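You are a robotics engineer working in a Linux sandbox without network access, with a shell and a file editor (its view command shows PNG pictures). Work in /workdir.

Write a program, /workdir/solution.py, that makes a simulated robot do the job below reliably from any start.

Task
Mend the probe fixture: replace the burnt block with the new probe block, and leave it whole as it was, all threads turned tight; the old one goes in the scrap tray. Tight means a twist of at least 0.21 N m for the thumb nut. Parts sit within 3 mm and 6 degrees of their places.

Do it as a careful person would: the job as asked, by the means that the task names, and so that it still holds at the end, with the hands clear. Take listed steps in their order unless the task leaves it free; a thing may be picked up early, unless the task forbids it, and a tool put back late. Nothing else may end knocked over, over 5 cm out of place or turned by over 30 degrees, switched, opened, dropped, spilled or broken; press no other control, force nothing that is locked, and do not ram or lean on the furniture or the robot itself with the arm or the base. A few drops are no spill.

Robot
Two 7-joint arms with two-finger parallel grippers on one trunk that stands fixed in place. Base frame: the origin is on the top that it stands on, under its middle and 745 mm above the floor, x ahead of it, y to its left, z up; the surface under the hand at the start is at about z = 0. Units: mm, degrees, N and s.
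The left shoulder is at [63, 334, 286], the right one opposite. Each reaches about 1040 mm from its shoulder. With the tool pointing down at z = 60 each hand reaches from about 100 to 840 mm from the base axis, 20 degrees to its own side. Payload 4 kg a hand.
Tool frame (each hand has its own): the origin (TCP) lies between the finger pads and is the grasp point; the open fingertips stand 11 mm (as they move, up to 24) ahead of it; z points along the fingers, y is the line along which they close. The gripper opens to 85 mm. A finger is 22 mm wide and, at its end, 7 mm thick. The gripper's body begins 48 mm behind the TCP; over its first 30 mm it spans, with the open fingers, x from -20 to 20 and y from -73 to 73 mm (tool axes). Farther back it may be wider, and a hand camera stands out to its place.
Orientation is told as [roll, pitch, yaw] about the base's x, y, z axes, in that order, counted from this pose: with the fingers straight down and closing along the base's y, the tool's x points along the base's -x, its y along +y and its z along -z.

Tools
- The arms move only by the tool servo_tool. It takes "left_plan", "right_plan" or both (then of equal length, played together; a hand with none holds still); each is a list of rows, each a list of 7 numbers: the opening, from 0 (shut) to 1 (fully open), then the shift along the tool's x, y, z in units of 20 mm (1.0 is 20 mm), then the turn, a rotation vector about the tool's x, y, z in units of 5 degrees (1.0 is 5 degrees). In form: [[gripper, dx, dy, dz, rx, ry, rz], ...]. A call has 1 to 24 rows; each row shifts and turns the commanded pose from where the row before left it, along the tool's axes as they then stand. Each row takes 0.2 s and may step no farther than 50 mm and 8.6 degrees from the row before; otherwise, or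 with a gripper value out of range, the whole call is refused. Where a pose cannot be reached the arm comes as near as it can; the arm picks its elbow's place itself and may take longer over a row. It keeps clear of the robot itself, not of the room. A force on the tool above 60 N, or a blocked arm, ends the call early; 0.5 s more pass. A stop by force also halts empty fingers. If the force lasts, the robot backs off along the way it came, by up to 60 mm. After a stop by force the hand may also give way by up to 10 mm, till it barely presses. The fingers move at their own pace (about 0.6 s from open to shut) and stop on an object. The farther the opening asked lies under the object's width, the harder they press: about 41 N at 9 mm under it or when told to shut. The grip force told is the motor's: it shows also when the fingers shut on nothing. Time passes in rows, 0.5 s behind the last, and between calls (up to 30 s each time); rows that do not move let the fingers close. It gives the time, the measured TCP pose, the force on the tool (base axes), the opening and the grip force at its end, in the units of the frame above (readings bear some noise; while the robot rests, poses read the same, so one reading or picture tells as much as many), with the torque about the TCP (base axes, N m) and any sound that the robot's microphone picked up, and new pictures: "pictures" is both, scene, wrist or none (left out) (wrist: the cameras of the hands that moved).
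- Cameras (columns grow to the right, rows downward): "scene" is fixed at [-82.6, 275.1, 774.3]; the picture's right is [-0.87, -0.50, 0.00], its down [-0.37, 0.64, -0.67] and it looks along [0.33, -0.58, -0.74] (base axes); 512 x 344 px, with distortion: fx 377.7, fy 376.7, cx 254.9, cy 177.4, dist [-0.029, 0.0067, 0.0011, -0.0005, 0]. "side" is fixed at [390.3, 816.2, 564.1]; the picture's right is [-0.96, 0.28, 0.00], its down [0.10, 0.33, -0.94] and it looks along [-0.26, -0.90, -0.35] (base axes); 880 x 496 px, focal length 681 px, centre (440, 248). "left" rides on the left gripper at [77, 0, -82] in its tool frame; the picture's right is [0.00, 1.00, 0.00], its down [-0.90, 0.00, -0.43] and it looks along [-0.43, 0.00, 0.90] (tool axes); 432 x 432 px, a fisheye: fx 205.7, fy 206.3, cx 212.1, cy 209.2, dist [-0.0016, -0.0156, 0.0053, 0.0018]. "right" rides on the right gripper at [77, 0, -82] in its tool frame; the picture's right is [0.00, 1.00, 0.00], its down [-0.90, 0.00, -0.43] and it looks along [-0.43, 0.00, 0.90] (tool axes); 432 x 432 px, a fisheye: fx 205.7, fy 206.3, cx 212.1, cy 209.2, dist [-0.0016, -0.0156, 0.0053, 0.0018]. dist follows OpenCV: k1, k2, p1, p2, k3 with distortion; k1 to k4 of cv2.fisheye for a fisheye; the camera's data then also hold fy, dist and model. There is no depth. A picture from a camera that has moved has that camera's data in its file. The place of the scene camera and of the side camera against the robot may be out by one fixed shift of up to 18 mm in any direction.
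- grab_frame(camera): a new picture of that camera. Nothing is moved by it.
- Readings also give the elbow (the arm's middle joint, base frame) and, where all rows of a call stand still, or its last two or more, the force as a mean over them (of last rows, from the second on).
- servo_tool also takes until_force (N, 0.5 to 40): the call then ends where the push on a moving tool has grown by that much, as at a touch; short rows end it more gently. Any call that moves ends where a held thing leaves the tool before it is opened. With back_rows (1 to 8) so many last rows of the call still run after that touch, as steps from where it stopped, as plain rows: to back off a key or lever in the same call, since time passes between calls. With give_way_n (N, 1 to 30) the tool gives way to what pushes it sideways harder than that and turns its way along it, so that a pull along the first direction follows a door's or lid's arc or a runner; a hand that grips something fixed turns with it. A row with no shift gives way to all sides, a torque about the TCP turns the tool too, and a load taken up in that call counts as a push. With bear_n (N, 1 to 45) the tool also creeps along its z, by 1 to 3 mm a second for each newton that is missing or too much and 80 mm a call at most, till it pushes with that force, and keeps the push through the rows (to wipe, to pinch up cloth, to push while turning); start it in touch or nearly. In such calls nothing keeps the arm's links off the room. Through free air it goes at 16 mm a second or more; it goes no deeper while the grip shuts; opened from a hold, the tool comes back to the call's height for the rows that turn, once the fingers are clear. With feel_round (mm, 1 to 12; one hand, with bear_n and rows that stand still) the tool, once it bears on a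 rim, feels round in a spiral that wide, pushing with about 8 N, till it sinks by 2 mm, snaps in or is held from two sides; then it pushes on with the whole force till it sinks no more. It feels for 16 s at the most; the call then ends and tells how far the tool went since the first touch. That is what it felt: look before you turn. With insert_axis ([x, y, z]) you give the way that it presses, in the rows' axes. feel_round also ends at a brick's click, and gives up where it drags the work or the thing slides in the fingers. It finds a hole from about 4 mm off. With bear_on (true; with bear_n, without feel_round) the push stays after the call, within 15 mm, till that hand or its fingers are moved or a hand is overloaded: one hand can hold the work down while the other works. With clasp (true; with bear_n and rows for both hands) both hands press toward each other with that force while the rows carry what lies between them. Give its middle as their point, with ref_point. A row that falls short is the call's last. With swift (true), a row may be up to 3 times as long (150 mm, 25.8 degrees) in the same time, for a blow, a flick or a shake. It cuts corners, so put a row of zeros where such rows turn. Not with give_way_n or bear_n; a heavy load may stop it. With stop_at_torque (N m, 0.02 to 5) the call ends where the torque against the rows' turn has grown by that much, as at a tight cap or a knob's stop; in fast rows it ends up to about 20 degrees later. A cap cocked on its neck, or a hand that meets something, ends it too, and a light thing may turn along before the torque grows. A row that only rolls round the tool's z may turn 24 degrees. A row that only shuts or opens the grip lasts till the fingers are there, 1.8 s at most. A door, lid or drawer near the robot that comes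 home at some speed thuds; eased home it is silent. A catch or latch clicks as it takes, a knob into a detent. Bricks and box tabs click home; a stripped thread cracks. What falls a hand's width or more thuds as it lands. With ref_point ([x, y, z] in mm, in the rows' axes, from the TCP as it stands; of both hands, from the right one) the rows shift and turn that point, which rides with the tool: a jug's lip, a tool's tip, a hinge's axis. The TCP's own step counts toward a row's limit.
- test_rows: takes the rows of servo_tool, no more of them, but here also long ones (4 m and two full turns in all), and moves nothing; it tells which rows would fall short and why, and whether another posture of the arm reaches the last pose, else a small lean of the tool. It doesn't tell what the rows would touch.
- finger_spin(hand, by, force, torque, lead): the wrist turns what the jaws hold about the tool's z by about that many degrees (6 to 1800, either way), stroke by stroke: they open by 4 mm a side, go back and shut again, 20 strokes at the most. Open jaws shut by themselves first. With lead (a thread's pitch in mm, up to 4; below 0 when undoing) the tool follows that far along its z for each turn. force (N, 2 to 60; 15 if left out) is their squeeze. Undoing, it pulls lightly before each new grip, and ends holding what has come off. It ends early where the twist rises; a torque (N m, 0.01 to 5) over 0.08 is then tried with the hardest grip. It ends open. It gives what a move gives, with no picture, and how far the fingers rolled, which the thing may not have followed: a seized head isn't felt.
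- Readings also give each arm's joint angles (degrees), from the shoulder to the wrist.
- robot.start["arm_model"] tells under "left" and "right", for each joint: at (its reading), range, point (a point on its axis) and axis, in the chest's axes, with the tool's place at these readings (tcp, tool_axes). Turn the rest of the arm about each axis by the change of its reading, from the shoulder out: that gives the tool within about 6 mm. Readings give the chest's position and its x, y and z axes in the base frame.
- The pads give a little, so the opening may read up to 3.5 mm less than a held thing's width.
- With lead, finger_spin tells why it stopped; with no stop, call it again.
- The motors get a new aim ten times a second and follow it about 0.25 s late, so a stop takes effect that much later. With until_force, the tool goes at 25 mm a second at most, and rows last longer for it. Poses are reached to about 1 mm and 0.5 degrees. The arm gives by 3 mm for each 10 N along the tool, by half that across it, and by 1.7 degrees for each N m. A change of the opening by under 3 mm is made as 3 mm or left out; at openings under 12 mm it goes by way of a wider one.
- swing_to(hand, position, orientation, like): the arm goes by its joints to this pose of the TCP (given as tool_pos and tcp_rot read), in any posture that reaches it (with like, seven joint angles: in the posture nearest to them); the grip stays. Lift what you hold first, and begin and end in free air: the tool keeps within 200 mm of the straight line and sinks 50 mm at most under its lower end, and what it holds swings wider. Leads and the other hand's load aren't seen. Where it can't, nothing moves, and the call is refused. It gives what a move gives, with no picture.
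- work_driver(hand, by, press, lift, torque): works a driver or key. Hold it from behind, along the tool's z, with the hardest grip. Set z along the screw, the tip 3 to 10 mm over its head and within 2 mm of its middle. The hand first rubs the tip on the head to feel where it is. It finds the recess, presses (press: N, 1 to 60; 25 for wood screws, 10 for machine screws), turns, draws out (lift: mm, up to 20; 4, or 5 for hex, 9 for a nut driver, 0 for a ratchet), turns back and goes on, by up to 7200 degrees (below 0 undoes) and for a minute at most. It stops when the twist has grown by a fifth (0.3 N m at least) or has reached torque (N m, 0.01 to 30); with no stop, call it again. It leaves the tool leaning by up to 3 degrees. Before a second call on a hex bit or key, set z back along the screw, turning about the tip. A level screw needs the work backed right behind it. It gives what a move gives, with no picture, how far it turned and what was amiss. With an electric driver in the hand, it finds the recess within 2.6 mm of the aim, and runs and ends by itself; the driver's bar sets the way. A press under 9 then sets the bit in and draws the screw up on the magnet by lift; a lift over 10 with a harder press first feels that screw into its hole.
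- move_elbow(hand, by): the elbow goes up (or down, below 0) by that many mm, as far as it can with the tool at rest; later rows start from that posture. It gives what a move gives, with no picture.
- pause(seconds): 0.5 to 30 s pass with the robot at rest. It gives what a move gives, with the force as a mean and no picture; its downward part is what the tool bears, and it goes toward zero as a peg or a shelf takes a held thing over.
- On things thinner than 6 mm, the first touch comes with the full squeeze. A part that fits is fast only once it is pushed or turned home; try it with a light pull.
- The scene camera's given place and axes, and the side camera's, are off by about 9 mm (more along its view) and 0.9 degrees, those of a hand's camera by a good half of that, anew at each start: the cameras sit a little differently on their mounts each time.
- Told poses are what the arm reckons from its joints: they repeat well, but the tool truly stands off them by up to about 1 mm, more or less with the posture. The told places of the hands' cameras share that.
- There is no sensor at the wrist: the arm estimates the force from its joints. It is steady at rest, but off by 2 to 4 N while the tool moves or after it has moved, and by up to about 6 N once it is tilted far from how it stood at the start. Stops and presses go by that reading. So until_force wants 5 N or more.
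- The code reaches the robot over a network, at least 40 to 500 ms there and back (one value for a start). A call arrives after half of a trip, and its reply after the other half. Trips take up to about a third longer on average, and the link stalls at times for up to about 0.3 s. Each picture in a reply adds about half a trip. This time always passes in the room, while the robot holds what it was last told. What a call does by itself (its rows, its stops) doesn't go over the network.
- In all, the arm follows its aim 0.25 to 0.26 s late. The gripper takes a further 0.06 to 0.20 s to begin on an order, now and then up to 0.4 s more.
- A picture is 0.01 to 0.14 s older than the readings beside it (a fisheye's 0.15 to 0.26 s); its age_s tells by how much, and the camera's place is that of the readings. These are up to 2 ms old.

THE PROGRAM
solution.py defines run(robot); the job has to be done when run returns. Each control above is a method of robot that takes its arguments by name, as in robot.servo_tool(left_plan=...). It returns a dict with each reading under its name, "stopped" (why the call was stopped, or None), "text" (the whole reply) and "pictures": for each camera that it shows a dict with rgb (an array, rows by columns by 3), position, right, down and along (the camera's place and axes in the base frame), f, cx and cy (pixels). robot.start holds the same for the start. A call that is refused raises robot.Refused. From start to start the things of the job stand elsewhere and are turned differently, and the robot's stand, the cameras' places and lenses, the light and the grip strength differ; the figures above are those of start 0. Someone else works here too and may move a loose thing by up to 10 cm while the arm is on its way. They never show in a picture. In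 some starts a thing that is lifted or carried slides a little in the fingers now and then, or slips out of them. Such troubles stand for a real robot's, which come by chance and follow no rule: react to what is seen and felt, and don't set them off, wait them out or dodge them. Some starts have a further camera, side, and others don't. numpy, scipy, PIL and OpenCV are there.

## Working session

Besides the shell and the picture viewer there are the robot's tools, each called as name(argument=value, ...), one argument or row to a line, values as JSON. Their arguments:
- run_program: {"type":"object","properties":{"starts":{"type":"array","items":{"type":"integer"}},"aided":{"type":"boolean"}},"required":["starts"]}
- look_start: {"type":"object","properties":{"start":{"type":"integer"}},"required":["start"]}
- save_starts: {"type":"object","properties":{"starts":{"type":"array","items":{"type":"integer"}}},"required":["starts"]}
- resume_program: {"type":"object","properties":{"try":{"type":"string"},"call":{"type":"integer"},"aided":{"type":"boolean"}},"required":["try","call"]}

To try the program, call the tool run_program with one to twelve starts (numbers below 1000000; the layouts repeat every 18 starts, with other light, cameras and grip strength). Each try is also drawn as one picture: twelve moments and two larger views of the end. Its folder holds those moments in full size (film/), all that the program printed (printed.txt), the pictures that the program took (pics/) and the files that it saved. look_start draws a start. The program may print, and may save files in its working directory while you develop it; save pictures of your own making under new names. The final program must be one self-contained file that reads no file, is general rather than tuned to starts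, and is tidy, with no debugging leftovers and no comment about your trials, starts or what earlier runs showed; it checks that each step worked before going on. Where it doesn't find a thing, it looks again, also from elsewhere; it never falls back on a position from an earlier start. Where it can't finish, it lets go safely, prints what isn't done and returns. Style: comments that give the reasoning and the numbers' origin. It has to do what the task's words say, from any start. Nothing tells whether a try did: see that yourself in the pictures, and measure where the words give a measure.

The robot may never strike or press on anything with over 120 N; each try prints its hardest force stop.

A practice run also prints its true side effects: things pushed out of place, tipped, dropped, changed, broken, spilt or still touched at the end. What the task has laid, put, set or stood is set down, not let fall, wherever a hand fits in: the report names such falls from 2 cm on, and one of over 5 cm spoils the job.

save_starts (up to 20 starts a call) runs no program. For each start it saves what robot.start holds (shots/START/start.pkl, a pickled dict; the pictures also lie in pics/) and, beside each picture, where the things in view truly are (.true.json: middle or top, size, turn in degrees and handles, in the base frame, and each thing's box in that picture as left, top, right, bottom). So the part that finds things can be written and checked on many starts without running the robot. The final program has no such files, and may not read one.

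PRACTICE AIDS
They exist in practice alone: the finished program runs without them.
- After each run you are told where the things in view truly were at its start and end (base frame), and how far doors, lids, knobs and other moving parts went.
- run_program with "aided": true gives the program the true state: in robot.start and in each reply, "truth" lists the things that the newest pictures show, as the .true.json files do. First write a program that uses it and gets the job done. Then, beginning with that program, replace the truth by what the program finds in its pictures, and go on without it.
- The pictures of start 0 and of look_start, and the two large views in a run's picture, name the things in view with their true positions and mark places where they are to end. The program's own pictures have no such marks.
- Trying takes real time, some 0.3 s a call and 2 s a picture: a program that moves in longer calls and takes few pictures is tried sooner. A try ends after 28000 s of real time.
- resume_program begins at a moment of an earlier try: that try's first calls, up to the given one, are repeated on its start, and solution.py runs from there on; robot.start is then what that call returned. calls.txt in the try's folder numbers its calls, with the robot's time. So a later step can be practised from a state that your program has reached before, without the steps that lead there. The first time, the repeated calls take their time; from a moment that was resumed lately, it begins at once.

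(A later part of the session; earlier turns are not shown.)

```bash
cd /workdir; cat src/p6_bench.py
```

```text
# ---------------------------------------------------------------------------------------------
# What is on the bench, how to get a hand somewhere, and how to find things.

class Bench:
    def __init__(self, robot):
        self.link = Link(robot)
        self.arms = [Arm(self.link, "left"), Arm(self.link, "right")]
        self.room = Room([arm.shoulder for arm in self.arms])
        self.fixture = self.active = None
        self.base_views = []  # pictures of the fixture that serve to calibrate the cameras
        self.nuts = [Thing("thumb nut", NUT, "fixture") for _ in range(2)]
        self.nuts[0].stud, self.nuts[1].stud = -STUD_X, STUD_X
        self.plate = Thing("guide plate", PLATE, "fixture")
        self.burnt = Thing("burnt block", BLOCK, "tray")
        self.fresh = Thing("probe block", BLOCK, "fixture")
        self.tray = Thing("scrap tray", TRAY)
        self.things = [*self.nuts, self.plate, self.burnt, self.fresh, self.tray]

    def seat(self, thing):
        return self.fixture @ Pose([thing.stud, 0, SEAT[thing.shape]])

    def bodies(self, but=None):
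        """Shape and pose of all that is known to stand on the bench."""
        bodies = [(thing.shape, thing.pose) for thing in self.things
                  if thing is not but and thing.place not in (None, "hand")]
        if self.fixture:
            bodies += [(BASE, self.fixture), (PEDESTAL, self.fixture)]
            bodies += [(STUD, self.fixture @ Pose([x, 0, 0])) for x in (-STUD_X, STUD_X)]
        return bodies

    def heights(self, but=None):
        return self.room.heights(self.bodies(but))

    @property
    def held(self):
        return next((thing for thing in self.things if thing.place == "hand"), None)

    def load(self, arm):
        if self.held and arm is self.active:
            return load_of(self.held.shape, self.held.grip)
        return [hand_points(round(arm.opening))]

    # -- Getting about

    def above(self, pose, load, heights, least=12):
        """The pose raised till the load is 10 above the height maps."""
        return pose.moved(max(least, 10 - self.room.clearance(heights, load, pose)) * UP)

    def hover(self, arm, pose, least=12):
        """The same for an arm with what it holds now."""
        return self.above(pose, self.load(arm), self.heights(), least)

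    def route(self, arm, goal, then=()):
        """Keys of a way to a pose from which the arm can go on through the others, or None."""
        arm.raise_elbow()
        return Roadmap(arm, self.room, self.heights(), self.load(arm), arm.aim, goal).way(then=then)

    def lookout(self, arm):
        """A pose higher than anything on the bench, as near before the arm's own shoulder as its elbow has room."""
        poses = [hand_down(290, arm.side * y, 370, 0) for y in range(300, -1, -50)]
        return next((pose for pose in poses if arm.elbow_room(pose) > 5), poses[-1])

    def retire(self, arm):
        """Takes the hand up to where it is clear of everything."""
        if keys := self.route(arm, self.lookout(arm)):
            arm.follow(keys)
        elif not arm.soar():
            raise Trouble(f"the {arm.name} arm finds no way back")

    def use(self, arm):
        """Only one arm works at a time; the other is parked."""
        for other in self.arms:
            if other is not arm and not other.parked:
                self.retire(other)
                other.park()
        self.active = arm

    def move_fixture(self, pose):
        """Corrects the fixture's pose, and with it that of the parts on it."""
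        for thing in self.things:
            if thing.place in ("fixture", "stud"):
                thing.pose = pose @ self.fixture.inverse() @ thing.pose
        self.fixture = pose

    # -- Looking

    def take_in(self, views):
        for view in views:
            self.room.take_in(view, self.bodies())
        for arm in self.arms:
            arm.wall = arm.side * (self.room.walls[arm.side > 0] - arm.shoulder[1])

    def look(self, arm):
        view = arm.look()
        if self.held:
            view.clear &= ~view.cover((view.tool @ self.held.grip.inverse())(self.held.shape.hull), 4)
        return view

    def watch(self, arm, point, distance, count=1, slant=0):
        """Pictures of a point from about this distance and slant, each from another side that the hand gets to."""
        offsets = range(-210, 211, 70)
        poses = [hand_down(point[0] + x, point[1] + y, z, yaw) for x in offsets for y in offsets
                 for z in distance - np.array([130, 85, 40]) for yaw in range(0, 360, 30)]
        stack = Pose.stack(poses)
        x, y, z = (np.einsum("nij,ni->nj", stack.R, point - stack.p) - CAMERA).T
        # The camera sees well from 35 degrees toward the fingers to 20 away from them.
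        cost = (((np.degrees(np.arctan2(x, z)) + 10) / 25) ** 2 + (np.degrees(np.arctan2(y, z)) / 35) ** 2
                + (np.maximum(slant - np.degrees(np.arctan2(np.hypot(x, y), z)), 0) / 8) ** 2
                + ((norm(np.c_[x, y, z]) - distance) / 70) ** 2 + arm.strain(stack))
        heights, load, views = self.heights(), self.load(arm), []
        for _ in range(count + 4):
            order = np.argsort(cost + np.abs(arm.twist(stack) - arm.twist(arm.aim)) / 400)
            best = next((i for i in order[cost[order] < 7] if self.room.clearance(heights, load, poses[i]) > 12), None)
            if best is None or len(views) == count:
                break
            keys = self.route(arm, poses[best])
            alike = np.exp(-(wrap(stack.yaw - poses[best].yaw) / 50) ** 2)
            cost += 5 * alike * (1 if keys else norm(stack.p - poses[best].p) < 100)
            if keys:
                with contextlib.suppress(Trouble):  # a picture from short of the place serves as well
                    arm.follow(keys)
                views.append(self.look(arm))
        return views

    def calibrate(self, arm):
        """Measures the arm's camera against the fixture, once."""
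        if not arm.calibrated:
            known = any(other.calibrated for other in self.arms)
            self.base_views += self.watch(arm, self.fixture.p, 230, 3 if known else 4)
            views = [view for view in self.base_views if view.arm is arm]
            fixture, agree = calibrate(views, self.fixture, 0.1 if known else 30) if views else (None, 0)
            debug("calibrated", arm.name, len(views), round(agree, 2), np.round(arm.mount, 1), fixture and np.round(fixture.p, 1))
            if len(views) < 3 - known or agree < 0.55:
                raise Trouble("the fixture can't be measured well enough")
            self.move_fixture(fixture)
            arm.calibrated = True

    def spot(self, thing, view, centre, radius):
        """How sure the picture shows the thing on the mat near a centre, and its pose; None if it doesn't."""
        guesses = match(view, thing.shape, 0, centre, radius, view.covers(self.bodies(but=thing)), count=3)
        fits = [(score, *measure(view, thing.shape, guess)) for score, guess in guesses if score > 0.3]
        return max([(score + agree, pose) for score, pose, agree in fits if agree > 0.45], key=first, default=None)

    def note(self, thing, pose, place):
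        """Records a pose, turned as near to the one before as the thing's symmetry allows."""
        if thing.pose is not None and thing.shape not in ON_EDGE:
            turned = wrap(thing.pose.yaw - pose.yaw)
            pose = pose @ flat(0, 0, 0, turned if thing.shape.disc else turned - wrap(turned, 180))
        thing.pose, thing.place = pose, place

    def find(self, thing, views):
        """Looks all over the mat in these pictures. True if the thing is in one of them."""
        sights = [self.spot(thing, view, view.camera.p, min(1.6 * view.camera.p[2], 600)) for view in views]
        if any(sights):
            self.note(thing, max(filter(None, sights), key=first)[1], "mat")
        return any(sights)

    def mat_at(self, thing, view):
        """For those points of the thing that the picture should show, whether it shows mat instead."""
        pixels = view.project(thing.pose(thing.shape.inner))
        seen = view.sample(~view.covers(self.bodies(but=thing)), pixels) > 0.9
        return view.sample(view.classes["green"] & ~view.classes["yellow"], pixels[seen]) > 0.5

    def review(self, view):
        """Keeps track of things that someone has moved, which is by 100 mm at most."""
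        for thing in self.things:
            if thing.place == "mat" and norm(thing.pose.p - view.camera.p) < 450:
                mat = self.mat_at(thing, view)
                if len(mat) > 0.4 * len(thing.shape.inner) and mat.mean() > 0.15:
                    sight = self.spot(thing, view, thing.pose.p, 140)
                    if sight and norm(sight[1].p - thing.pose.p) > 4:
                        debug("review", thing.name, np.round(thing.pose.p), np.round(sight[1].p))
                        self.note(thing, sight[1], "mat")
        self.take_in([view])

    def remeasure(self, thing, view):
        """Measures a loose thing from close by. False if it isn't where and as it was."""
        shape, before, astray = thing.shape, thing.pose, thing.place == "astray"
        pose, agree = fit_pose([view], shape, before, [2, 2, 1, 1, 1, 2]) if astray else measure(view, shape, before)
        debug("remeasure", thing.name, round(agree, 2), np.round(before.gap(pose), 1))
        if shape.disc and not astray:
            flipped = NUT_OVER if shape is NUT else NUT
            other = measure(view, flipped, before)
            debug("flipped", round(other[1], 2))
            if other[1] > max(agree + 0.2, 0.75):
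                thing.shape, (pose, agree) = flipped, other
        if agree > 0.6:
            self.note(thing, pose, thing.place)
        elif shape is NUT_RIM or astray and self.mat_at(thing, view).sum() < len(shape.inner) / 2:
            return True  # edges don't show on a nut's rim or against a pale part, so the grip has to tell
        elif not astray and (sight := self.spot(thing, view, before.p, 140)):
            self.note(thing, sight[1], "mat")
        else:
            thing.place = None
            return False
        distance, angle = before.gap(thing.pose)
        return distance < 14 and angle < 8 and thing.shape is shape

    def remeasure_fixture(self, view):
        """The arm errs by up to 1 mm with its posture, so the base is measured anew from each."""
        pose, agree = measure(view, BASE, self.fixture, (3, 2))
        debug("fixture", round(agree, 2), np.round(self.fixture.gap(pose), 1))
        if agree > 0.5 and norm(pose.p - self.fixture.p) < 4:
            self.move_fixture(pose)

    # -- Finding a part that has fallen

    def evidence(self, thing, view):
        """1 where a picture has the thing's colour, less for glare and -1 for the rest; 0 where that tells nothing."""
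        others, colour = self.bodies(but=thing), thing.shape.colour
        own = view.classes[colour] if thing in self.nuts else ndimage.binary_fill_holes(view.classes[colour])
        alike = view.covers([body for body in others if body[0].colour == colour], 4)
        if thing is self.plate:  # the leaflet and the arms are as white as it is
            alike |= own & ~self.room.read(self.room.in_sight(view.camera.p), view.ground())
        evidence = np.where(own, 1, np.float32(-1))
        if thing in self.nuts:  # glare may bleach a nut's top, but leaves some yellow within 12 pixels
            evidence[view.bleached & ~own & (ndimage.distance_transform_edt(~own | alike) < 12)] = 0.7
            # On a pale part that can't be told, and such a part may also hide some of the nut.
            evidence[view.bleached & ~own & view.covers([body for body in others if body[0] in SEAT], 4)] = -0.3
        return evidence * ~alike

    def strangers(self, thing, view):
        """Middles of the patches of about the thing's colour and size that are neither print nor a known thing."""
        cells, in_sight, middles = self.room.cells + 15 * UP, self.room.in_sight(view.camera.p), []
        evidence = view.sample(self.evidence(thing, view), view.project(cells))
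        share = self.room.CELL ** 2 / np.prod(thing.shape.size[:2])  # of the thing's top that a cell makes up
        for patches in (evidence > 0.8, evidence > 0):  # without and with glare
            labels, count = ndimage.label(ndimage.binary_dilation(patches))
            shown = patches & in_sight
            whole, seen = (share * np.bincount(labels[part], minlength=count + 1) for part in (patches, shown))
            middles += [cells[shown & (labels == i)].mean(0) for i in np.flatnonzero((seen > 0.2) & (whole < 4))]
        return middles

    def examine_nut(self, nut, views, centre):
        """How a nut lies near a centre, or None. Its outline gives its axis; its edges tell which way up it is."""
        near = [(shape, pose) for shape, pose in self.bodies(but=nut) if shape.outside(pose.inverse()(centre)) < 60]
        pose, filled, own, around = locate(views, [self.evidence(nut, view) for view in views], NUT_OVER, centre, near)
        debug("locate", np.round(pose.p, 1), round(pose.tilt), round(filled, 2), round(own, 2), round(around, 2))
        head = pose @ Pose(NUT_OVER.height / 2 * UP, turn([180 * (pose.tilt > 90), 0, 0]))
        fits = []
        for shape, R in itertools.product((NUT, NUT_OVER), (np.eye(3), head.R)):
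            guess = Pose(head.p, R) @ Pose((NUT_OVER.height / 2 - shape.height) * UP)
            fits.append((*fit_pose(views, shape, guess, [4, 4, 4, 8, 8, 0])[::-1], shape))
        debug("fitted", [(round(agree, 2), round(fitted.p[2]), round(fitted.tilt)) for agree, fitted, _ in fits])
        agree, fitted, shape = max(fits, key=first)
        if agree > 0.75 and fitted.tilt < 50 and filled > 0.3:
            nut.shape = shape
            return fitted
        if filled < 0.2 or own < 0.37 or around > 0.11:
            return None  # it is something white, or a corner of something larger
        if head.tilt > 60:
            nut.shape = NUT_RIM
            return flat(*head.p[:2], max(head.p[2] - NUT_RIM.height / 2, 0), bearing(pose.R[:, 2]))
        nut.shape = NUT  # on a pale part its edges don't show; which way up it is will be seen on the mat
        return head @ Pose((NUT_OVER.height / 2 - NUT.height) * UP)

    def examine_box(self, thing, views, centre):
        """How a block or the plate lies near a centre, or None. Its outline gives its pose but for which face is up."""
        shape = thing.upright
        pose, filled, own, around = locate(views, [self.evidence(thing, view) for view in views], shape, centre)
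        debug("locate", thing.name, np.round(pose.p, 1), round(pose.yaw), round(pose.tilt), round(filled, 2), round(own, 2), round(around, 2))
        if filled < 0.2 or own < 0.6 or around > 0.3:
            return None
        faces = [pose, pose.nudged([0, 0, shape.height, 180, 0, 0])]
        pose = max(faces, key=lambda face: roughness(views, face) if shape is BLOCK else -face.tilt)
        debug("faces", [(round(face.tilt), round(roughness(views, face), 3)) for face in faces])
        if pose.tilt > 157:  # on its pins a block stands level, or tips by 45 degrees onto an edge
            thing.shape = BLOCK_OVER
            return pose.nudged([0, 0, shape.reach, 180, 0, 0])
        if abs(pose.R[2, 1]) > 0.65 or pose.tilt > 90:
            thing.shape = ON_SIDE[shape]
            pose = pose.nudged([0, 0, 0, 0, 0, 180 * (pose.R[2, 1] > 0)])
            return pose.nudged([0, shape.half[1], shape.height / 2, 90, 0, 0])
        fitted, agree = fit_pose(views, shape, pose, [4, 4, 4, 6, 3, 3])
        debug("fitted", np.round(fitted.p, 1), round(fitted.yaw), round(fitted.tilt, 1), round(agree, 2))
        pose = fitted if agree > 0.45 else pose
        burnt = shape is BLOCK and np.mean([is_burnt(view, pose) for view in views]) > 0.5
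        return pose if burnt == (thing is self.burnt) else None

    def examine(self, thing, views, centre):
        """Works out from several sides how the thing lies near a centre. False if it isn't there."""
        pose = (self.examine_nut if thing in self.nuts else self.examine_box)(thing, views, centre)
        if pose is None:
            return False
        hull = pose(thing.shape.hull)
        afloat = min(hull[:, 2].min(), headroom(hull, self.bodies(but=thing), 8)) > 15
        if afloat or self.room.read(self.room.snug, hull.mean(0)) > 60:  # that is print on the leaflet or a carton
            return False
        self.note(thing, pose, "astray")
        if self.in_tray(thing.shape, pose):
            thing.place = "tray" if thing.home == "tray" else "astray"
        elif pose.tilt < (10 if thing.shape.disc else 3) and thing.shape not in ON_EDGE:
            off_seat, angle = self.seat(thing).gap(pose)
            if pose.p[2] < 4:
                self.note(thing, flat(*pose.p[:2], 0, pose.yaw), "mat")
            elif not thing.shape.disc and off_seat < 3.5 and abs(wrap(angle, 180)) < 3:
                self.note(thing, self.seat(thing), "fixture")
        return True

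    def in_tray(self, shape, pose):
        return pose.p[2] < TRAY.height / 2 and TRAY.outside(self.tray.pose.inverse()(pose(shape.hull))).max() < 0

    def search(self, thing):
        """Looks for a lost thing from above, first where it was and then all along the bench."""
        thing.place, examined = None, list(thing.decoys)
        thing.shape = thing.upright
        last = (thing.pose or self.fixture).p * [1, 1, 0]
        posts = [np.array([x, y, 0]) for x in (120, 300) for y in self.fixture.p[1] + np.arange(-450, 451, 180)]
        posts = [(last, 300)] + [(post, 380) for post in sorted([last, *posts], key=lambda post: norm(post - last))]
        for arm in [self.active] + [arm for arm in self.arms if arm is not self.active and not self.held]:
            self.use(arm)
            self.calibrate(arm)
            for view in itertools.chain.from_iterable(self.watch(arm, *post) for post in posts):
                if thing is self.tray or thing.pose is None:  # it can't have fallen
                    if self.find(thing, [view]):
                        return
                    continue
                self.review(view)
                for centre in sorted(self.strangers(thing, view), key=lambda centre: norm(centre - last)):
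                    if all(norm(centre - other) > 30 for other in examined):
                        views = self.watch(arm, centre, 240, 3, slant=28)
                        examined += [centre] * (len(views) == 3)
                        if views and self.examine(thing, views + [view] * (len(views) < 3), centre):
                            return
        raise Trouble(f"the {thing.name} is nowhere to be seen")

    def find_fixture(self, views):
        sights = []
        for view in views:
            score, guess = match(view, BASE, 0, view.camera.p, 600)[0]
            pose, agree = measure(view, BASE, guess)
            if score > 0.4 and agree > 0.5:
                sights.append((score + agree, pose, view))
        if sights:
            self.fixture = max(sights, key=first)[1]
        return [view for _, _, view in sights]

    def survey(self):
        """Finds the fixture, the new block and the tray, maps the bench and calibrates the cameras."""
        views = [View(self.link.readings["pictures"][arm.name], arm) for arm in self.arms
                 if arm.name in self.link.readings["pictures"]]
        for arm in self.arms:
            arm.soar()  # a hand may start lower than the leaflet's ridge
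            arm.follow(arm.arc(arm.aim, self.lookout(arm)))
            views.append(arm.look())
        self.find_fixture(views[-2:])
        for arm, y in itertools.product(self.arms, (100, 450)):
            if self.fixture is None:
                arm.follow(arm.arc(arm.aim, hand_down(290, arm.side * y, 370, 0)))
                views.append(arm.look())
                self.find_fixture(views[-1:])
                arm.follow(arm.arc(arm.aim, self.lookout(arm)))
        if self.fixture is None:
            raise Trouble("the fixture is nowhere to be seen")
        self.take_in(views)

        # An arm next to the fixture can't fold far enough to stand on it; the other one begins.
        arm = min(self.arms, key=lambda arm: max(arm.stretch(self.seat(nut).p) for nut in self.nuts))
        self.use(arm)
        views = views[-2:] + self.watch(arm, self.fixture.p, 400)
        self.base_views = self.find_fixture(views)
        for thing in (*self.nuts, self.plate, self.burnt):
            thing.pose, thing.place = self.seat(thing), "fixture"
        for thing in (self.fresh, self.tray):
            self.find(thing, views)
        self.take_in(views)
        self.calibrate(arm)
        for thing in (self.fresh, self.tray):
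            if not self.find(thing, views + self.base_views[-4:]):
                self.search(thing)
        self.take_in(self.base_views)
```

```bash
cd /workdir; sed -n 1,350p src/p7_job.py
```

```text
# ---------------------------------------------------------------------------------------------
# The job.

TIP_GAP = 2.2    # the fingertips stay this far above a part's underside; the arm is true to 1 mm
NUT_GAP = 4.5    # at a nut they stay higher, as the probe pins stand 4 out of the plate
SPARE = 22.0     # the fingers open so much wider than a part, or half that where room is short
TOUCH = 9.0      # N; the force reading is off by up to 4
SNUG, TIGHT = 0.35, 0.42  # N m; the torque reading is off by up to 0.19, so 0.21 is surely reached
NEAR = 20.0      # the last so many mm to a grip run square to the part's top, however it leans
CARRYING = 24    # mm a row; at 120 mm/s a part that slips out doesn't go far
PATIENCE = 2400  # s, about three times what all the moves add up to; a trouble after that ends the job
FLIP = -44, 40   # leans that just keep the hand off the mat; a nut tips onto its rim from 67 degrees on
LEAD = NUT_PITCH / 360


def pinch(shape, lean, gap=TIP_GAP):
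    """The tool's pose, in a shape's frame, that holds it by its middle. A finger is 22 wide."""
    tip = fingertip(shape.size[1] - shape.disc)  # a nut is 1 mm less across its flats
    sin, cos = np.sin(np.radians(lean)), np.cos(np.radians(lean))
    return hand_down(0.7 * tip * sin, 0, max(gap, TIP_GAP + 11 * abs(sin)) + tip * cos, 0, lean)


class Job(Bench):

    # -- Planning

    def grips(self, thing, upright=False):
        """(cost, tool pose in the thing's frame). Leaning and gripping off the middle extend the reach."""
        shape = thing.shape
        # A block on its side is taken above its pins, which reach up to 26.
        gap = {NUT: NUT_GAP, NUT_RIM: 8, BLOCK_SIDE: 29, BLOCK_OVER: 16, PLATE_SIDE: 30}.get(shape, TIP_GAP)
        spins, leans, shifts = list(shape.symmetry), (0,), (0,)
        if shape not in NUTS:
            leans = (0, 10, -10, 20, -20) + (() if shape in ON_EDGE else (30, -30, -40))
            shifts = (0, 15, -15, 30, -30, 45, -45)
        elif not upright:
            leans = (0, 20, -20, 38, -40)
            if thing.place == "astray":  # beside the plate the fingers must close along its rim, and keep off it
                spins += [self.fixture.yaw - thing.pose.yaw + quarter for quarter in range(0, 360, 90)]
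                shifts = (0, 6, -6, 11, -11)
        # A part that lies astray may need a shallower grip, to clear what it lies on.
        lifts = (0, 2.5, 5) if thing.place == "astray" and gap < 20 else (0,)
        for spin, lean, shift, lift in itertools.product(spins, leans, shifts, lifts):
            grip = flat(0, 0, lift, spin) @ pinch(shape, lean, gap).moved([shift, 0, 0])
            yield abs(lean) / 12 + abs(shift) / 12 + lift / 2 + (spin not in shape.symmetry), grip

    def targets(self, thing):
        """(cost, pose) of the ways in which a thing may be let go in its home."""
        if thing.home == "tray":  # a block has 19 to spare at each end and 34 at each side
            return [(abs(x) / 20 + abs(y) / 20, self.tray.pose @ flat(x, y, TRAY_FLOOR, spin))
                    for x in (0, 10, -10) for y in (0, 12, -12) for spin in (0, 180)]
        # The plate goes back the way round that it was, if that can be done.
        home = self.seat(thing).moved(NUT_TRAVEL * LEAD * UP * (thing.shape is NUT))
        return [(4.0 * bool(spin and thing is self.plate), home.spun(spin)) for spin in thing.shape.symmetry]

    def fits(self, points, heights, bodies):
        """Whether the points are all above a height map and these bodies, none of which is 120 high."""
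        z = points[:, 2]
        return (z >= self.room.read(heights, points)).all() and headroom(points[z < 120], bodies) >= 0

    def opening(self, thing, tool):
        """How wide the fingers may open around the thing in this pose; 0 if the hand has no room there."""
        width, bodies = thing.shape.size[1], self.bodies(but=thing)
        tool = tool.moved(2 * UP * (thing.place == "hand"))  # a measured grip may be out by that much
        for spare, heights in ((SPARE, self.room.fixed), (SPARE / 2, self.room.fixed), (SPARE / 3, self.room.snug)):
            if self.fits(tool(np.vstack([hand_points(width), hand_points(width + spare)])), heights, bodies):
                return width + spare
        return 0

    def effort(self, arm, thing, tool):
        """The arm's strain in a pose and a cost for a tight spot; infinite if the hand can't stand there."""
        strain = arm.strain(tool)
        opening = strain < np.inf and self.opening(thing, tool)
        return strain + (thing.shape.size[1] + SPARE - opening) / 5 if opening else np.inf

    def ways_home(self, arm, thing, pose, limit):
        """The cheapest (cost, grip) by which an arm takes a thing from a pose straight home."""
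        (costs, targets), ways = zip(*self.targets(thing)), []
        for cost, grip in self.grips(thing, upright=True):
            if (strain := arm.strain(pose @ grip)) < np.inf:
                strains = arm.strain(Pose.stack([target @ grip for target in targets])) + costs
                ways += [(cost + strain + strains[i], cost + costs[i], grip, targets[i])
                         for i in np.argsort(strains)[:4] if strains[i] < np.inf]
        at_source, found = functools.cache(lambda grip: self.effort(arm, thing, pose @ grip)), {}
        for _, cost, grip, target in sorted(ways, key=first):
            if len(found) < limit and grip not in found and at_source(grip) < np.inf:
                if (effort := self.effort(arm, thing, target @ grip)) < np.inf:
                    found[grip] = cost + at_source(grip) + effort
        return [(cost, grip) for grip, cost in found.items()]

    def spots(self, thing, arms, count=12):
        """(cost, pose) of the best bare places within reach of these arms: near the fixture, with room around."""
        leeway = self.room.leeway(self.bodies(but=thing))
        middles = self.room.cells[::4, ::4].reshape(-1, 3)
        outward = middles - self.fixture.p
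        cost = norm(outward) / 150 + np.maximum(130 - self.room.read(self.room.openness, middles), 0) / 40
        for arm in arms:
            cost += np.where(arm.stretch(middles) < 1, 2 * arm.stretch(middles) ** 4, np.inf)
        if thing in self.nuts:  # one that slips rolls on the way it was carried, so that shall not be to the edge
            way = middles - self.seat(thing).p
            cost += norm(way) / 150 + np.maximum(-way[:, 0], 0) / 40
        for other in self.things:  # one shall not lie on the other's way to the fixture
            if other is not thing and other.place == "mat" and not (other.shape.disc and thing.shape.disc):
                way = other.pose.p - self.fixture.p
                apart = np.minimum(np.abs(wrap(bearing(outward) - bearing(way))), 90)
                cost += np.maximum(110 - np.minimum(norm(outward), norm(way)) * np.sin(np.radians(apart)), 0) / 110
        for stop in thing.stops:
            cost += 4 * (norm(middles - stop) < 70)
        middles, cost = middles[cost < np.inf], cost[cost < np.inf]
        half, options = thing.upright.half, []
        for yaw in [0] if thing.shape.disc else range(0, 180, 15):
            axis = flat(0, 0, 0, yaw)(np.linspace(-1, 1, 7)[:, None] * [half[0] - half[1], 0, 0])
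            room = self.room.read(leeway, middles[:, None] + axis).min(1) - half[1]
            total = np.where(room > 12, cost + np.maximum(45 - room, 0) / 10, np.inf)
            for _ in range(count if thing.shape.disc else 3):
                if len(total) and total.min() < np.inf:
                    best = np.argmin(total)
                    options.append((total[best], flat(*middles[best], yaw)))
                    total[norm(middles - middles[best]) < 40] = np.inf
        return sorted(options, key=first)[:count]

    def stations(self, arm, thing):
        """(cost, pose) of places where this arm may set a thing down for an arm to take it home from."""
        options = []
        if thing.shape in (NUT_OVER, NUT_RIM):  # it is only carried to where it can be turned over
            spots = self.roomy_spots(arm, thing, FLIP[0]) if thing.shape is NUT_OVER else self.spots(thing, [arm])
            if not spots:  # or to where the other arm can take it
                thing.unfit.add(arm)
                spots = self.spots(thing, self.arms)
            return [(cost, spot.spun(spin)) for cost, spot, *_ in spots for spin in thing.shape.symmetry]
        if thing.shape in ON_EDGE:
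            # A block tips off its side or its pins from 23 degrees on, so it is let go leaning by 35.
            leaning = Pose([0, thing.shape.height / 3, 0], turn([35, 0, 0])) @ Pose([0, thing.shape.half[1], 0])
            return [(cost, spot.spun(spin) @ leaning)
                    for cost, spot in self.spots(thing, [arm], 20) for spin in (0, 180)]
        for taker in self.arms:
            for cost, spot in self.spots(thing, {arm, taker}):
                for onward, _ in self.ways_home(taker, thing, spot, 1):
                    total = cost + onward + self.change(taker, arm) + 4 * (taker in thing.unfit)
                    options += [(total, spot.spun(spin)) for spin in thing.shape.symmetry]
        return options

    def leanings(self, arm, place, lean, heights):
        """(cost, keys) of the ways for the hand to lean so far over a nut in this place on the mat.

        The keys are an upright hover, a leaning one and the pose at the nut.
        """
        ways, load = [], [hand_points(40)]
        heights = heights[1:]  # a leaning hand stands far out, so the robot's own body counts too
        lows = [flat(*place, yaw) @ pinch(NUT_OVER, lean) for yaw in range(0, 360, 15)]
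        for low, strain in zip(lows, arm.strain(Pose.stack(lows))):
            if strain < 5 and self.room.clearance(heights, load, low) > 0:
                keys = [self.above(hand_down(*low.p[:2], 60, low.yaw), load, heights), low.moved(30 * UP), low]
                sweep = Pose.stack(between(keys[0], keys[:2], 10, 8))
                if arm.strain(sweep).max() < 5 and self.room.clearance(heights, load, sweep).min() > 3:
                    ways.append((strain + arm.strain(keys[0]), keys))
        return ways

    def roomy_spots(self, arm, nut, lean):
        """(cost, pose, leanings) of the best few places where the hand can lean so far, best with many ways to."""
        heights, found = self.heights(but=nut), []
        for cost, spot in self.spots(nut, [arm], 150):
            if len(found) < 8 and (ways := self.leanings(arm, spot.p, lean, heights)):
                found.append((cost + min(ways, key=first)[0] + 4 / len(ways), spot, ways))
        return found

    def change(self, arm, before):
        """The cost of changing arms."""
        return 0 if arm is before else 1 if arm.calibrated else 1.5

    def carry(self, arm, thing, grip, options, before=()):
        """The best of these (cost, pose) options that the arm can carry the thing to, with the way to a hover over it.

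        The way begins where the arm is, or at the end of the keys before it.
        """
        start, load, heights = (before or [arm.aim])[-1], load_of(thing.shape, grip), self.heights(but=thing)
        costs = [cost + self.effort(arm, thing, pose @ grip) + abs(arm.twist(pose @ grip) - arm.twist(start)) / 300
                 for cost, pose in options]
        for index in [i for i in np.argsort(costs) if costs[i] < np.inf][:3 if before else 8]:
            pose = options[index][1]
            # Only from above its rim does the camera see all of the tray.
            hover = self.above(pose @ grip, load, heights, TRAY.height + 8 if self.in_tray(thing.shape, pose) else 12)
            if keys := Roadmap(arm, self.room, heights, load, start, hover).way(before, [pose @ grip]):
                return index, keys
        return None, None

    # -- Picking up

    def approach(self, thing, goal):
        """Chooses arm and grip, if possible one that serves the whole way, and hovers over the thing.

        Gives the grip, or None if no hand can take the thing anywhere.
        """
        choices, screwed = [], thing.place in ("fixture", "stud")
        for arm in self.arms:
            extra = self.change(arm, self.active) + 4 * (arm in thing.unfit)
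            if goal != "mat" and thing.shape is thing.upright:
                choices += [(cost + extra, arm, grip, True) for cost, grip in self.ways_home(arm, thing, thing.pose, 8)]
            # Setting the thing down on the way is dear, but better than a poor grip.
            efforts = sorted(((cost + self.effort(arm, thing, thing.pose @ grip), grip)
                              for cost, grip in self.grips(thing, upright=screwed)), key=first)
            detour = (3 if thing.home == "fixture" else 6) + 3 * len(thing.stops) + extra
            choices += [(cost + detour, arm, grip, False) for cost, grip in efforts[:8] if cost < np.inf]
        stations = functools.cache(lambda arm: self.stations(arm, thing))

        def rank(choice):  # a grip that has failed isn't the first to be tried again
            return choice[0] + 4 * sum(max(tool.gap(thing.pose @ choice[2])) < 12 for tool in thing.tried)

        for _, arm, grip, direct in sorted(choices, key=rank):
            self.use(arm)
            self.calibrate(arm)
            tool = thing.pose @ grip
            arm.opening = self.opening(thing, tool)
            near = thing.pose @ grip.moved(NEAR * UP)
            hover = self.hover(arm, near, 0 if thing.shape in ON_EDGE else thing.shape.reach / 2)
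            if keys := self.route(arm, hover, then=[near, tool]):
                lifted = self.above(tool, load_of(thing.shape, grip), self.heights(but=thing))
                options = self.targets(thing) if direct else stations(arm)
                if self.carry(arm, thing, grip, options, [*keys, near, tool, lifted])[1]:
                    thing.direct = direct
                    thing.tried.append(tool)
                    arm.follow(keys)
                    return grip
        return None

    def shoves(self, thing):
        """(cost, whether it is a push, the fingertips' place, their way) of moves that may get a thing to lie better.

        A part on edge is pushed 5 under its top, so that it tips onto its underside; the fingers start
        at least 5 away. A flat one is drawn along by its top, which the pads hold better than the mat does.
        """
        shape, pose = thing.shape, thing.pose
        tips = {NUT_RIM: (0, 180), BLOCK_SIDE: (270,), BLOCK_OVER: (90, 270), PLATE_SIDE: (90, 270)}.get(shape, ())
        places = (0,) if thing in self.nuts else (-50, 50)  # clear of a block's pins
        for x, yaw in itertools.product(places, range(0, 360, 45)):
            own, way = (turn([0, 0, angle])[:, 0] for angle in (yaw, yaw + pose.yaw))
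            if yaw in tips:  # a nut that is tipped away from its collar lands upside down
                edge = pose([x, 0, shape.height] - own * shape.size / 2)
                yield -10 * (yaw != 180), True, edge - 19 * way - 5 * UP, (30 if shape is NUT_RIM else 45) * way
            if shape is not NUT_RIM:
                yield from ((length / 70, False, pose([x, 0, shape.height]), length * way) for length in (30, 70))

    def shove(self, thing):
        """Moves a thing with the shut fingers, toward open mat if it can. False if no hand has room for that."""
        bodies, hull, options = self.bodies(but=thing), thing.pose(thing.shape.hull), []
        in_reach = np.min([arm.stretch(self.room.cells) for arm in self.arms], 0) < 0.9
        to_open = self.room.depth(~in_reach | (self.room.leeway(bodies) < 55))
        for cost, push, place, way in self.shoves(thing):
            blocked = headroom(np.vstack([hull + way / 2, hull + way]), bodies, -1) < -4
            deeper = self.room.read(self.room.snug, hull + way).max() > self.room.read(self.room.snug, hull).max()
            cost += self.room.read(to_open, hull.mean(0) + way) / 10 + 5 * blocked + 10 * deeper
            for side, lean in itertools.product(range(0, 360, 90), (0, 25, -25)):
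                # Leaning fingers touch with an edge, 11 from their middle.
                start = hand_down(*place, bearing(way) + side, lean) @ Pose([-11 * np.sign(lean), 0, -fingertip(0)])
                end = start.moved(way)
                strains = [arm.strain(start) + arm.strain(end) + self.change(arm, self.active) for arm in self.arms]
                if min(strains) == np.inf or push and lean and side % 180 == 0:
                    continue
                swept = np.vstack([pose(hand_points(0)) for pose in between(start, [start, end], 8, 1)])
                if self.fits(swept, self.room.snug, bodies):
                    options += [(cost + abs(lean) / 25 + strain, arm, push, start, end)
                                for strain, arm in zip(strains, self.arms) if strain < np.inf]
        for _, arm, push, start, end in sorted(options, key=first)[:16]:
            self.use(arm)
            self.calibrate(arm)
            arm.opening = 0
            if keys := self.route(arm, self.hover(arm, start), then=[start, end]):
                break
        else:
            return False
        arm.follow(keys)
        thing.place = None
        if push and not arm.feel_to(start, TOUCH):
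            arm.feel_to(end, TOUCH)
            arm.feel_to(arm.aim.toward(start, 0.2), TOUCH)
        elif not push and arm.feel_to(start.moved(-6 * UP), 6):
            arm.press(between(arm.aim, [arm.aim.moved(end.p - start.p)], 5, 5))
        self.rise(arm)
        return True

    def first_way(self, ways, opening):
        """Of these (cost, arm, keys), the cheapest that the robot confirms, with the way to its first key; or None."""
        for _, arm, keys in sorted(ways, key=first)[:16]:
            self.use(arm)
            self.calibrate(arm)
            arm.opening = opening
            if way := self.route(arm, keys[0], then=keys[1:]):
                return arm, keys, way
        return None

    def stand_up(self, nut):
        """Stands a nut that lies upside down on its rim, to be pushed over. False if no hand has room to begin.

        The hand grips it leaning one way, and lets it go leaning the other.
        """
        heights, before = self.heights(but=nut), nut.pose.p
        ways = [(cost + self.change(arm, self.active) + 4 * (arm in nut.unfit), arm, keys)
                for arm in self.arms for cost, keys in self.leanings(arm, before, FLIP[0], heights)]
        if not (found := self.first_way(ways, NUT.size[1] + SPARE / 2)):
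            return False
        arm, keys, way = found
        arm.follow(way)
        if not self.remeasure(nut, self.look(arm)):
            return True
        upright, hover, low = (key.moved(nut.pose.p - before) for key in keys)
        arm.follow([hover])
        if not arm.feel_to(low, TOUCH):
            arm.grip(NUT.size[1] - 12)
        nut.grip, nut.place, nut.direct = nut.pose.inverse() @ arm.pose, "hand" if self.holds(arm, nut) else None, False
        arm.follow([hover, hover, upright])
        ways = [(cost + strain + norm(spot.p - before) / 150, arm, keys)
                for cost, spot, leanings in self.roomy_spots(arm, nut, FLIP[1]) for strain, keys in leanings]
        if nut.place and (found := self.first_way(ways, arm.opening)):
            _, (upright, hover, low), way = found
            arm.follow([*way, upright, hover], CARRYING)
            arm.feel_to(low.moved(-6 * UP), TOUCH)
            arm.grip(NUT.size[1] + SPARE / 2)
            nut.pose, nut.place = arm.pose @ nut.grip.inverse(), None
            arm.follow([hover, hover, upright])
        elif nut.place:  # it is set down as it is, for the other arm to try
            nut.unfit.add(arm)
        return True

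    def holds(self, arm, thing):
        """Whether the opening fits the thing. The pads give, so it reads up to 3.5 under the width.

        On its side, a block's pins may add 14. A nut on its rim may be held by its faces, 19 less.
        """
        under, over = 5.5 + 19 * (thing.shape is NUT_RIM), 3 + 14 * (thing.shape is BLOCK_SIDE)
        return -under < arm.width - thing.shape.size[1] < over

    def clasp(self, arm, thing):
        """Shuts the fingers, which stand around a loose thing."""
        if thing.place == "mat":
            view = self.look(arm)
            pose, agree = measure(view, thing.shape, thing.pose)
            debug("between", round(agree, 2), np.round(pose.gap(thing.pose), 1))
            hidden = len(self.mat_at(thing, view)) < len(thing.shape.inner) / 2
            if norm(pose.p - thing.pose.p) > 5 if agree > 0.35 else not hidden:
                raise Trouble(f"the {thing.name} is no longer between the fingers")
        fallen_nut = thing.place == "astray" and thing in self.nuts
        arm.grip(0 if fallen_nut else thing.shape.size[1] - 12)  # 9 under the width gives the hardest squeeze
        if fallen_nut and not self.holds(arm, thing):  # however it is held, it can be taken to the open mat
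            thing.shape, thing.direct = NUT_RIM, False

    def pick(self, thing, goal):
        """Grips a thing and lifts it, or moves it so that this can be done next."""
        if thing.shape is NUT_RIM and thing.pose.p[2] < BASE.height / 2 and self.shove(thing):
```

```bash
cd /workdir; sed -n 351,700p src/p7_job.py
```

```text
            return
        if thing.shape is NUT_OVER and thing.place == "mat" and self.stand_up(thing):
            return
        on_fixture = thing.place in ("fixture", "stud")
        grip = self.approach(thing, goal) if on_fixture or len(thing.tried) < 4 else None
        if grip is None:
            thing.tried = []
            if on_fixture or not self.shove(thing):
                if thing.place == "astray":
                    thing.place = None
                    if thing.pose.p[2] > 20:
                        thing.decoys.append(thing.pose.p)
                raise Trouble(f"no hand can get at the {thing.name}")
            return
        arm, view = self.active, self.look(self.active)
        if on_fixture:
            self.remeasure_fixture(view)
        elif not self.remeasure(thing, view):
            print(f"The {thing.name} is not where it was last seen.")
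            return
        self.review(view)
        near, tool = thing.pose @ grip.moved(NEAR * UP), thing.pose @ grip
        arm.follow([near.at_height(arm.aim.p[2])])
        if arm.feel_to(tool, TOUCH, via=[near]):
            if thing.place != "astray" or arm.pose.p[2] > tool.p[2] + 5:
                thing.place = thing.place if on_fixture else None
                raise Trouble(f"a finger met something on the way down to the {thing.name}")
            arm.follow([arm.aim.moved(1.5 * UP)])  # that is what it lies on; its height was only judged by eye
        if on_fixture and thing.shape is NUT:
            self.unscrew(arm, thing)
        else:
            self.clasp(arm, thing)
        if not self.holds(arm, thing):
            thing.place = None
            raise Trouble(f"the fingers closed to {arm.width:.0f} mm on the {thing.name}")
        held = thing.pose.inverse() @ arm.pose
        if thing.shape.disc:  # from here on a nut's axes are the hand's
            held, grip = (flat(0, 0, 0, -pose.yaw) @ pose for pose in (held, grip))
        # The fingers centre the thing and square it up; only its place along them is as seen.
        thing.grip = Pose(held.p * [1, 0, 1], grip.R)
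        self.lift(arm, thing)

    def way_out(self, thing):
        """The shortest level step that takes a fallen nut 5 out from under the parts on the fixture."""
        hull = thing.pose(thing.shape.hull)
        over = [(shape, pose) for shape, pose in self.bodies(but=thing) if pose.p[2] > thing.pose.p[2] + 5]
        steps = (turn([0, 0, yaw])[:, 0] * length for length in (0, 4, 8, 12) for yaw in range(0, 360, 45))
        return next((step for step in steps if headroom(hull + step, over, 5) == np.inf), 0)

    def lift(self, arm, thing):
        """Lifts the gripped thing to a hover, slowly as long as it may be on a stud or caught."""
        source, start, thing.place, thing.tried = thing.place, arm.aim, "hand", []
        out = [start.moved(self.way_out(thing) + 2 * UP)] if source == "astray" and thing in self.nuts else []
        hover = self.hover(arm, (out or [start])[0])
        if source == "mat":
            thing.stops.append(thing.pose.p)
        elif arm.feel_to(hover.moved(-10 * UP), 15, via=out):
            arm.feel_to(start, TOUCH)
            arm.grip(arm.width + SPARE / 2)
            threaded = thing.shape is NUT and norm(thing.pose.p - self.seat(thing).p) < 12
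            thing.place = "stud" if threaded else source if source == "fixture" else None
            raise Trouble(f"the {thing.name} does not come free")
        arm.follow([hover])

    # -- Threads

    def stroke_range(self, arm, nut):
        """How far the hand can roll on its stud, clockwise and anticlockwise of where it is.

        The span is a multiple of 30 degrees, so that the fingers meet the nut's twelve flats.
        """
        limits = []
        for way in (-1, 1):
            angles = list(itertools.takewhile(
                lambda a: abs(arm.twist(arm.aim) + a) < 140 and self.effort(arm, nut, arm.aim.spun(a)) < np.inf,
                range(way * 10, way * 181, way * 10)))
            confirmed = (a for a in angles[::-1] if arm.obstacle([arm.aim.spun(a / 2), arm.aim.spun(a)]) is None)
            limits.append(next(confirmed, 0))
        span = min((limits[1] - limits[0]) // 30 * 30, 180)
        if span < 60:
            nut.unfit.add(arm)
            raise Trouble("the hand has no room to turn the nut")
        low = np.clip(-arm.twist(arm.aim) - span / 2, limits[0], limits[1] - span)
        return low, low + span

    def stroke(self, arm, angle, rise, squeeze, back=True, **options):
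        """Shuts on the nut and turns it, then opens and turns back. Gives why it stopped, if it did."""
        arm.opening = NUT.size[1] - squeeze
        rows = arm.still() + arm.roll(angle, rise)
        if back:
            arm.opening = NUT.size[1] + SPARE / 2
            rows += arm.still() + arm.roll(-angle)
        return arm.play(rows, **options)

    def unscrew(self, arm, nut):
        """Turns a nut off its thread and ends holding it."""
        low, high = self.stroke_range(arm, nut)
        arm.play(arm.roll(low))
        nut.place, left = "stud", max(NUT_TRAVEL - (nut.pose.p[2] - SEAT[NUT]) / LEAD, 0)
        # Most of a turn too many does no harm, as the free nut spins on the stud's tip.
        count = int(np.ceil((left + 250) / (high - low)))
        for i in range(count):
            rise = LEAD * np.clip(left - i * (high - low), 0, high - low)
            stopped = self.stroke(arm, high - low, rise, 14, back=i < count - 1)
            if stopped:
                raise Trouble(stopped)
            nut.pose = nut.pose.moved(rise * UP)

    def tighten(self, arm):
        """Turns the nut by small steps with the hardest grip. Once it is tight, gives the highest twist read.

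        At rest the torque reads steadily. The hand may slip before it reads enough; that shows as the
        nut's corners push the fingers apart. In 45 degrees they then ride over a whole flat, and even
        with a squeeze of 30 N and no friction that takes 0.23 N m, as a flat is 7.8 wide.
        """
        arm.grip(0)
        widths, twists = [arm.width], [0.0]
        while len(twists) <= 15 and max(twists[:-1], default=0) < TIGHT:  # one step more for a margin
            arm.play(arm.roll(-3))
            widths.append(arm.width)
            twists.append(arm.reading("ft_torque")[2])
        slipped = (widths - np.minimum.accumulate(widths)).max() > 0.75
        debug("tight", max(twists), slipped, len(twists))
        return max(twists) if slipped or max(twists) >= TIGHT else None

    def screw_on(self, arm, nut):
        """Turns the nut, which rests on its stud's tip, down and tight."""
        lowest = SEAT[NUT] + NUT_GAP + fingertip(NUT.size[1] - 1)
        centre = hand_down(*nut.pose.p[:2], lowest + NUT_TRAVEL * LEAD, arm.aim.yaw)
        arm.follow([centre])
        low, high = self.stroke_range(arm, nut)
        arm.play(arm.roll(high))
        arm.grip(NUT.size[1] - 7)
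        if not self.holds(arm, nut):
            nut.place = None
            raise Trouble("the nut has not stayed on its stud")
        turned, twist = 0, None
        while twist is None:
            if turned > 1.5 * NUT_TRAVEL:
                raise Trouble("the nut turns and turns without coming tight")
            # At first the hand sinks 1 mm more than the thread, to press the nut into its start.
            sink = np.clip(arm.aim.p[2] - lowest, 0, (high - low) * LEAD + (turned < 300))
            stopped = self.stroke(arm, low - high, -sink, 7, stop_at_torque=SNUG)
            if stopped and "torque" not in stopped:
                raise Trouble(stopped)
            angle = (centre.yaw + high - arm.pose.yaw + 20) % 360 - 20
            turned += angle if stopped else high - low
            nut.pose = self.seat(nut).moved(max(NUT_TRAVEL - turned, 0) * LEAD * UP)
            if stopped or turned > NUT_TRAVEL + 200:
                if stopped:  # a stop may also be the reading's noise; back by whole flats, and try it
                    arm.grip(NUT.size[1] + SPARE / 2)
                    arm.play(arm.roll(angle // 30 * 30))
                twist = self.tighten(arm)
                debug("turned", turned, twist is not None)
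                arm.grip(NUT.size[1] + SPARE / 2)
                if twist is None:
                    turned += 45
                    arm.follow(arm.arc(arm.aim, centre.spun(high).at_height(max(arm.aim.p[2], lowest))))
        if turned < NUT_TRAVEL - 450:
            raise Trouble(f"the nut jammed after {turned:.0f} degrees")
        nut.pose, nut.place = self.seat(nut), "fixture"
        print(f"The thumb nut has come tight; the twist read up to {twist:.2f} N m.")

    # -- Putting down

    def measure_grip(self, arm, thing):
        """Measures how the thing sits in the fingers. Gives the picture, with the thing left out."""
        view = arm.look()
        if not self.holds(arm, thing):
            raise Trouble(f"the {thing.name} has slipped out")
        # A long part may slide between the fingers and tip about the line along which they close.
        # A nut, held by its middle, only sinks; left free to tip, its fit would take the chamfer for the rim.
        spread, starts = [6, 1.5, 3, 1, 5, 1.5], itertools.product((0, 8, -8), (0, 5), (0, 9, -9))
        if thing.shape.disc:
            spread, starts = [0, 1, 3, 0, 0, 0], [(0, 0, 0), (0, 5, 0)]
        fits = []
        for shift, drop, tip in starts:
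            guess = view.tool.nudged([shift, 0, drop, 0, tip, 0]) @ thing.grip.inverse()
            fits.append(fit_pose([view], thing.shape, guess, spread))
            if fits[-1][1] > 0.75:
                break
        pose, agree = max(fits, key=lambda fit: fit[1])
        change = (view.tool @ thing.grip.inverse()).inverse() @ pose; debug("grip", thing.name, np.round(change.p, 1), np.round(turn_of(change.R), 1), round(agree, 2), len(fits))
        if agree > 0.5:
            thing.grip = pose.inverse() @ view.tool
        view.clear &= ~view.cover((view.tool @ thing.grip.inverse())(thing.shape.hull), 4)
        return view

    def underside(self, arm, thing):
        return (arm.pose @ thing.grip.inverse()).p[2]

    def let_go(self, arm, thing, pose, place):
        arm.grip(max(self.opening(thing, arm.aim), arm.width + SPARE / 3))
        thing.pose, thing.place = pose, place

    def rise(self, arm, least=25):
        """Lifts the hand clear. While a part is lost that is higher than it can lean on the fixture."""
        if any(thing.place is None for thing in self.things):
            least = max(least, 125 - arm.aim.p[2])
        arm.follow([self.hover(arm, arm.aim, least)])

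    def lower_onto(self, arm, thing, target):
        """Lowers the held thing till it touches. Gives how far above the target that was."""
        tool = target @ thing.grip
        arm.follow([tool.at_height(max(self.hover(arm, tool, 10).p[2], arm.aim.p[2]))])
        arm.feel_to(tool.moved(-5 * UP), TOUCH)
        return self.underside(arm, thing) - target.p[2]

    def set_aside(self, arm, thing):
        """Sets the held thing on bare mat, where an arm can take it home from."""
        anywhere = [(cost, spot.spun(spin))
                    for cost, spot in self.spots(thing, [arm], 24) for spin in thing.shape.symmetry]
        for options in (self.stations(arm, thing), anywhere):
            index, keys = self.carry(arm, thing, thing.grip, options)
            if keys:
                break
        else:
            raise Trouble(f"there is no room to set the {thing.name} down")
        arm.follow(keys, CARRYING)
        spot = options[index][1]
        self.review(self.measure_grip(arm, thing))
        # The thinnest thing that it could land on is the plate, with 10.
        if headroom(spot(thing.shape.hull), self.bodies(), 5) < 0 or self.lower_onto(arm, thing, spot) > 7:
            thing.stops.append(spot.p)
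            raise Trouble(f"something lies where the {thing.name} was to go")
        self.let_go(arm, thing, spot, None if thing.shape in ON_EDGE else "mat")  # from its edge it rolls or tips
        if spot.tilt > 10:
            arm.feel_to(arm.aim.moved(NEAR * spot.R[:, 2]), 15)
        self.rise(arm)
        if thing.place:
            self.remeasure(thing, self.look(arm))

    def put_home(self, arm, thing):
        index, keys = self.carry(arm, thing, thing.grip, self.targets(thing))
        if keys is None:
            thing.direct = False
            return
        arm.follow(keys, CARRYING)
        view = self.measure_grip(arm, thing)
        if thing.home == "fixture":
            self.remeasure_fixture(view)
        elif not self.remeasure(self.tray, view):
            print("The scrap tray is not where it was last seen.")
            return
        target = self.targets(thing)[index][1]
        if self.effort(arm, thing, target @ thing.grip) == np.inf:
            thing.direct = False
            raise Trouble(f"the {thing.name} has slid in the fingers and is gripped anew")
        short = self.lower_onto(arm, thing, target)
        debug("short", round(short, 1))
        for options in ({}, {"feel_round": 4}):  # it may stand on a stud's tip or on the shoulder under it
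            if short > 2.5 and thing.home == "fixture":
                arm.press(**options)
                short = self.underside(arm, thing) - target.p[2]
                debug("felt", round(short, 1))
        if short > (2.5 if thing.home == "fixture" else 6):
            thing.direct = False
            raise Trouble(f"the {thing.name} does not go all the way down and is gripped anew")
        self.let_go(arm, thing, target, "stud" if thing.shape is NUT else thing.home)
        if thing.shape is NUT:
            self.screw_on(arm, thing)
        self.rise(arm)
        pose, agree = fit_pose([self.look(arm)], thing.shape, thing.pose, [2, 2, 2, 1, 1, 2])
        debug("check", thing.name, np.round((thing.pose.inverse() @ pose).p, 1), np.round(thing.pose.gap(pose), 1), round(agree, 2))
        if thing.shape is not NUT and (agree < 0.4 or norm(pose.p - thing.pose.p) > 5):
            thing.place = None
            raise Trouble(f"the {thing.name} is not seen where it was put")

    # -- The whole

    def back_off(self, thing):
        """After a trouble: takes stock of what the hand holds, and lifts it clear."""
        arm = self.active
        if thing.place == "hand" and not self.holds(arm, thing):
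            thing.pose, thing.place = arm.pose @ thing.grip.inverse(), None
        if thing.place != "hand":
            arm.grip(max(arm.opening, arm.width + SPARE / 2 * (arm.width > arm.opening + 2)))
        self.rise(arm, least=0)
        # Rows can wind a joint of the arm up to its stop at 175 degrees, and only a swing unwinds it.
        if np.abs(arm.reading("joint angles")[:5]).max() > (172 if self.held else 150):
            self.retire(arm)
            arm.park()

    def bring(self, thing, goal):
        """Gets a thing to the mat or its home, whatever befalls it on the way."""
        troubles = []
        for _ in range(30):
            if thing.place == goal:
                print(f"The {thing.name} is {'in' if goal == 'tray' else 'on'} the {goal}.")
                return
            try:
                if goal == "tray" and self.tray.place is None:
                    self.search(self.tray)
                elif thing.place is None:
                    self.search(thing)
                elif thing.place != "hand":
                    self.pick(thing, goal)
                elif thing.direct:
                    self.put_home(self.active, thing)
                else:
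                    self.set_aside(self.active, thing)
            except Trouble as trouble:
                print(f"Trouble with the {thing.name}: {trouble}.")
                with contextlib.suppress(Trouble):
                    self.back_off(thing)
                troubles.append(str(trouble))
                if troubles.count(str(trouble)) == 5 or self.link.readings["time"] > PATIENCE:
                    break
        raise Trouble(f"the {thing.name} could not be brought to the {goal}")

    def mend(self):
        self.survey()
        for thing in (*self.nuts, self.plate):
            self.bring(thing, "mat")
        for thing in (self.burnt, self.fresh, self.plate, *self.nuts):
            self.bring(thing, thing.home)

    def finish(self):
        """Leaves the hand empty and clear. A part that is still held is set down, if need be right below."""
        arm, thing = self.active, self.held
        if thing:
            with contextlib.suppress(Trouble):
                self.set_aside(arm, thing)
        with contextlib.suppress(Trouble):
            if self.held:
                arm.feel_to(arm.aim.at_height(0), TOUCH)
                self.let_go(arm, thing, arm.pose @ thing.grip.inverse(), "astray")
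            if arm:
                self.rise(arm)
                self.retire(arm)


def run(robot):
    job = Job(robot)
    try:
        job.mend()
    except Exception as trouble:  # whatever went wrong, the hands still have to let go and get clear
        debug(__import__("traceback").format_exc())
        print(f"Giving up: {trouble}.")
    job.finish()
    undone = [thing for thing in job.things if thing.home and thing.place != thing.home]
    for thing in undone:
        print(f"Not done: the {thing.name} has not been {'tightened' if thing.shape is NUT else 'put in its place'}.")
    if not undone:
        print("The fixture is mended.")
```

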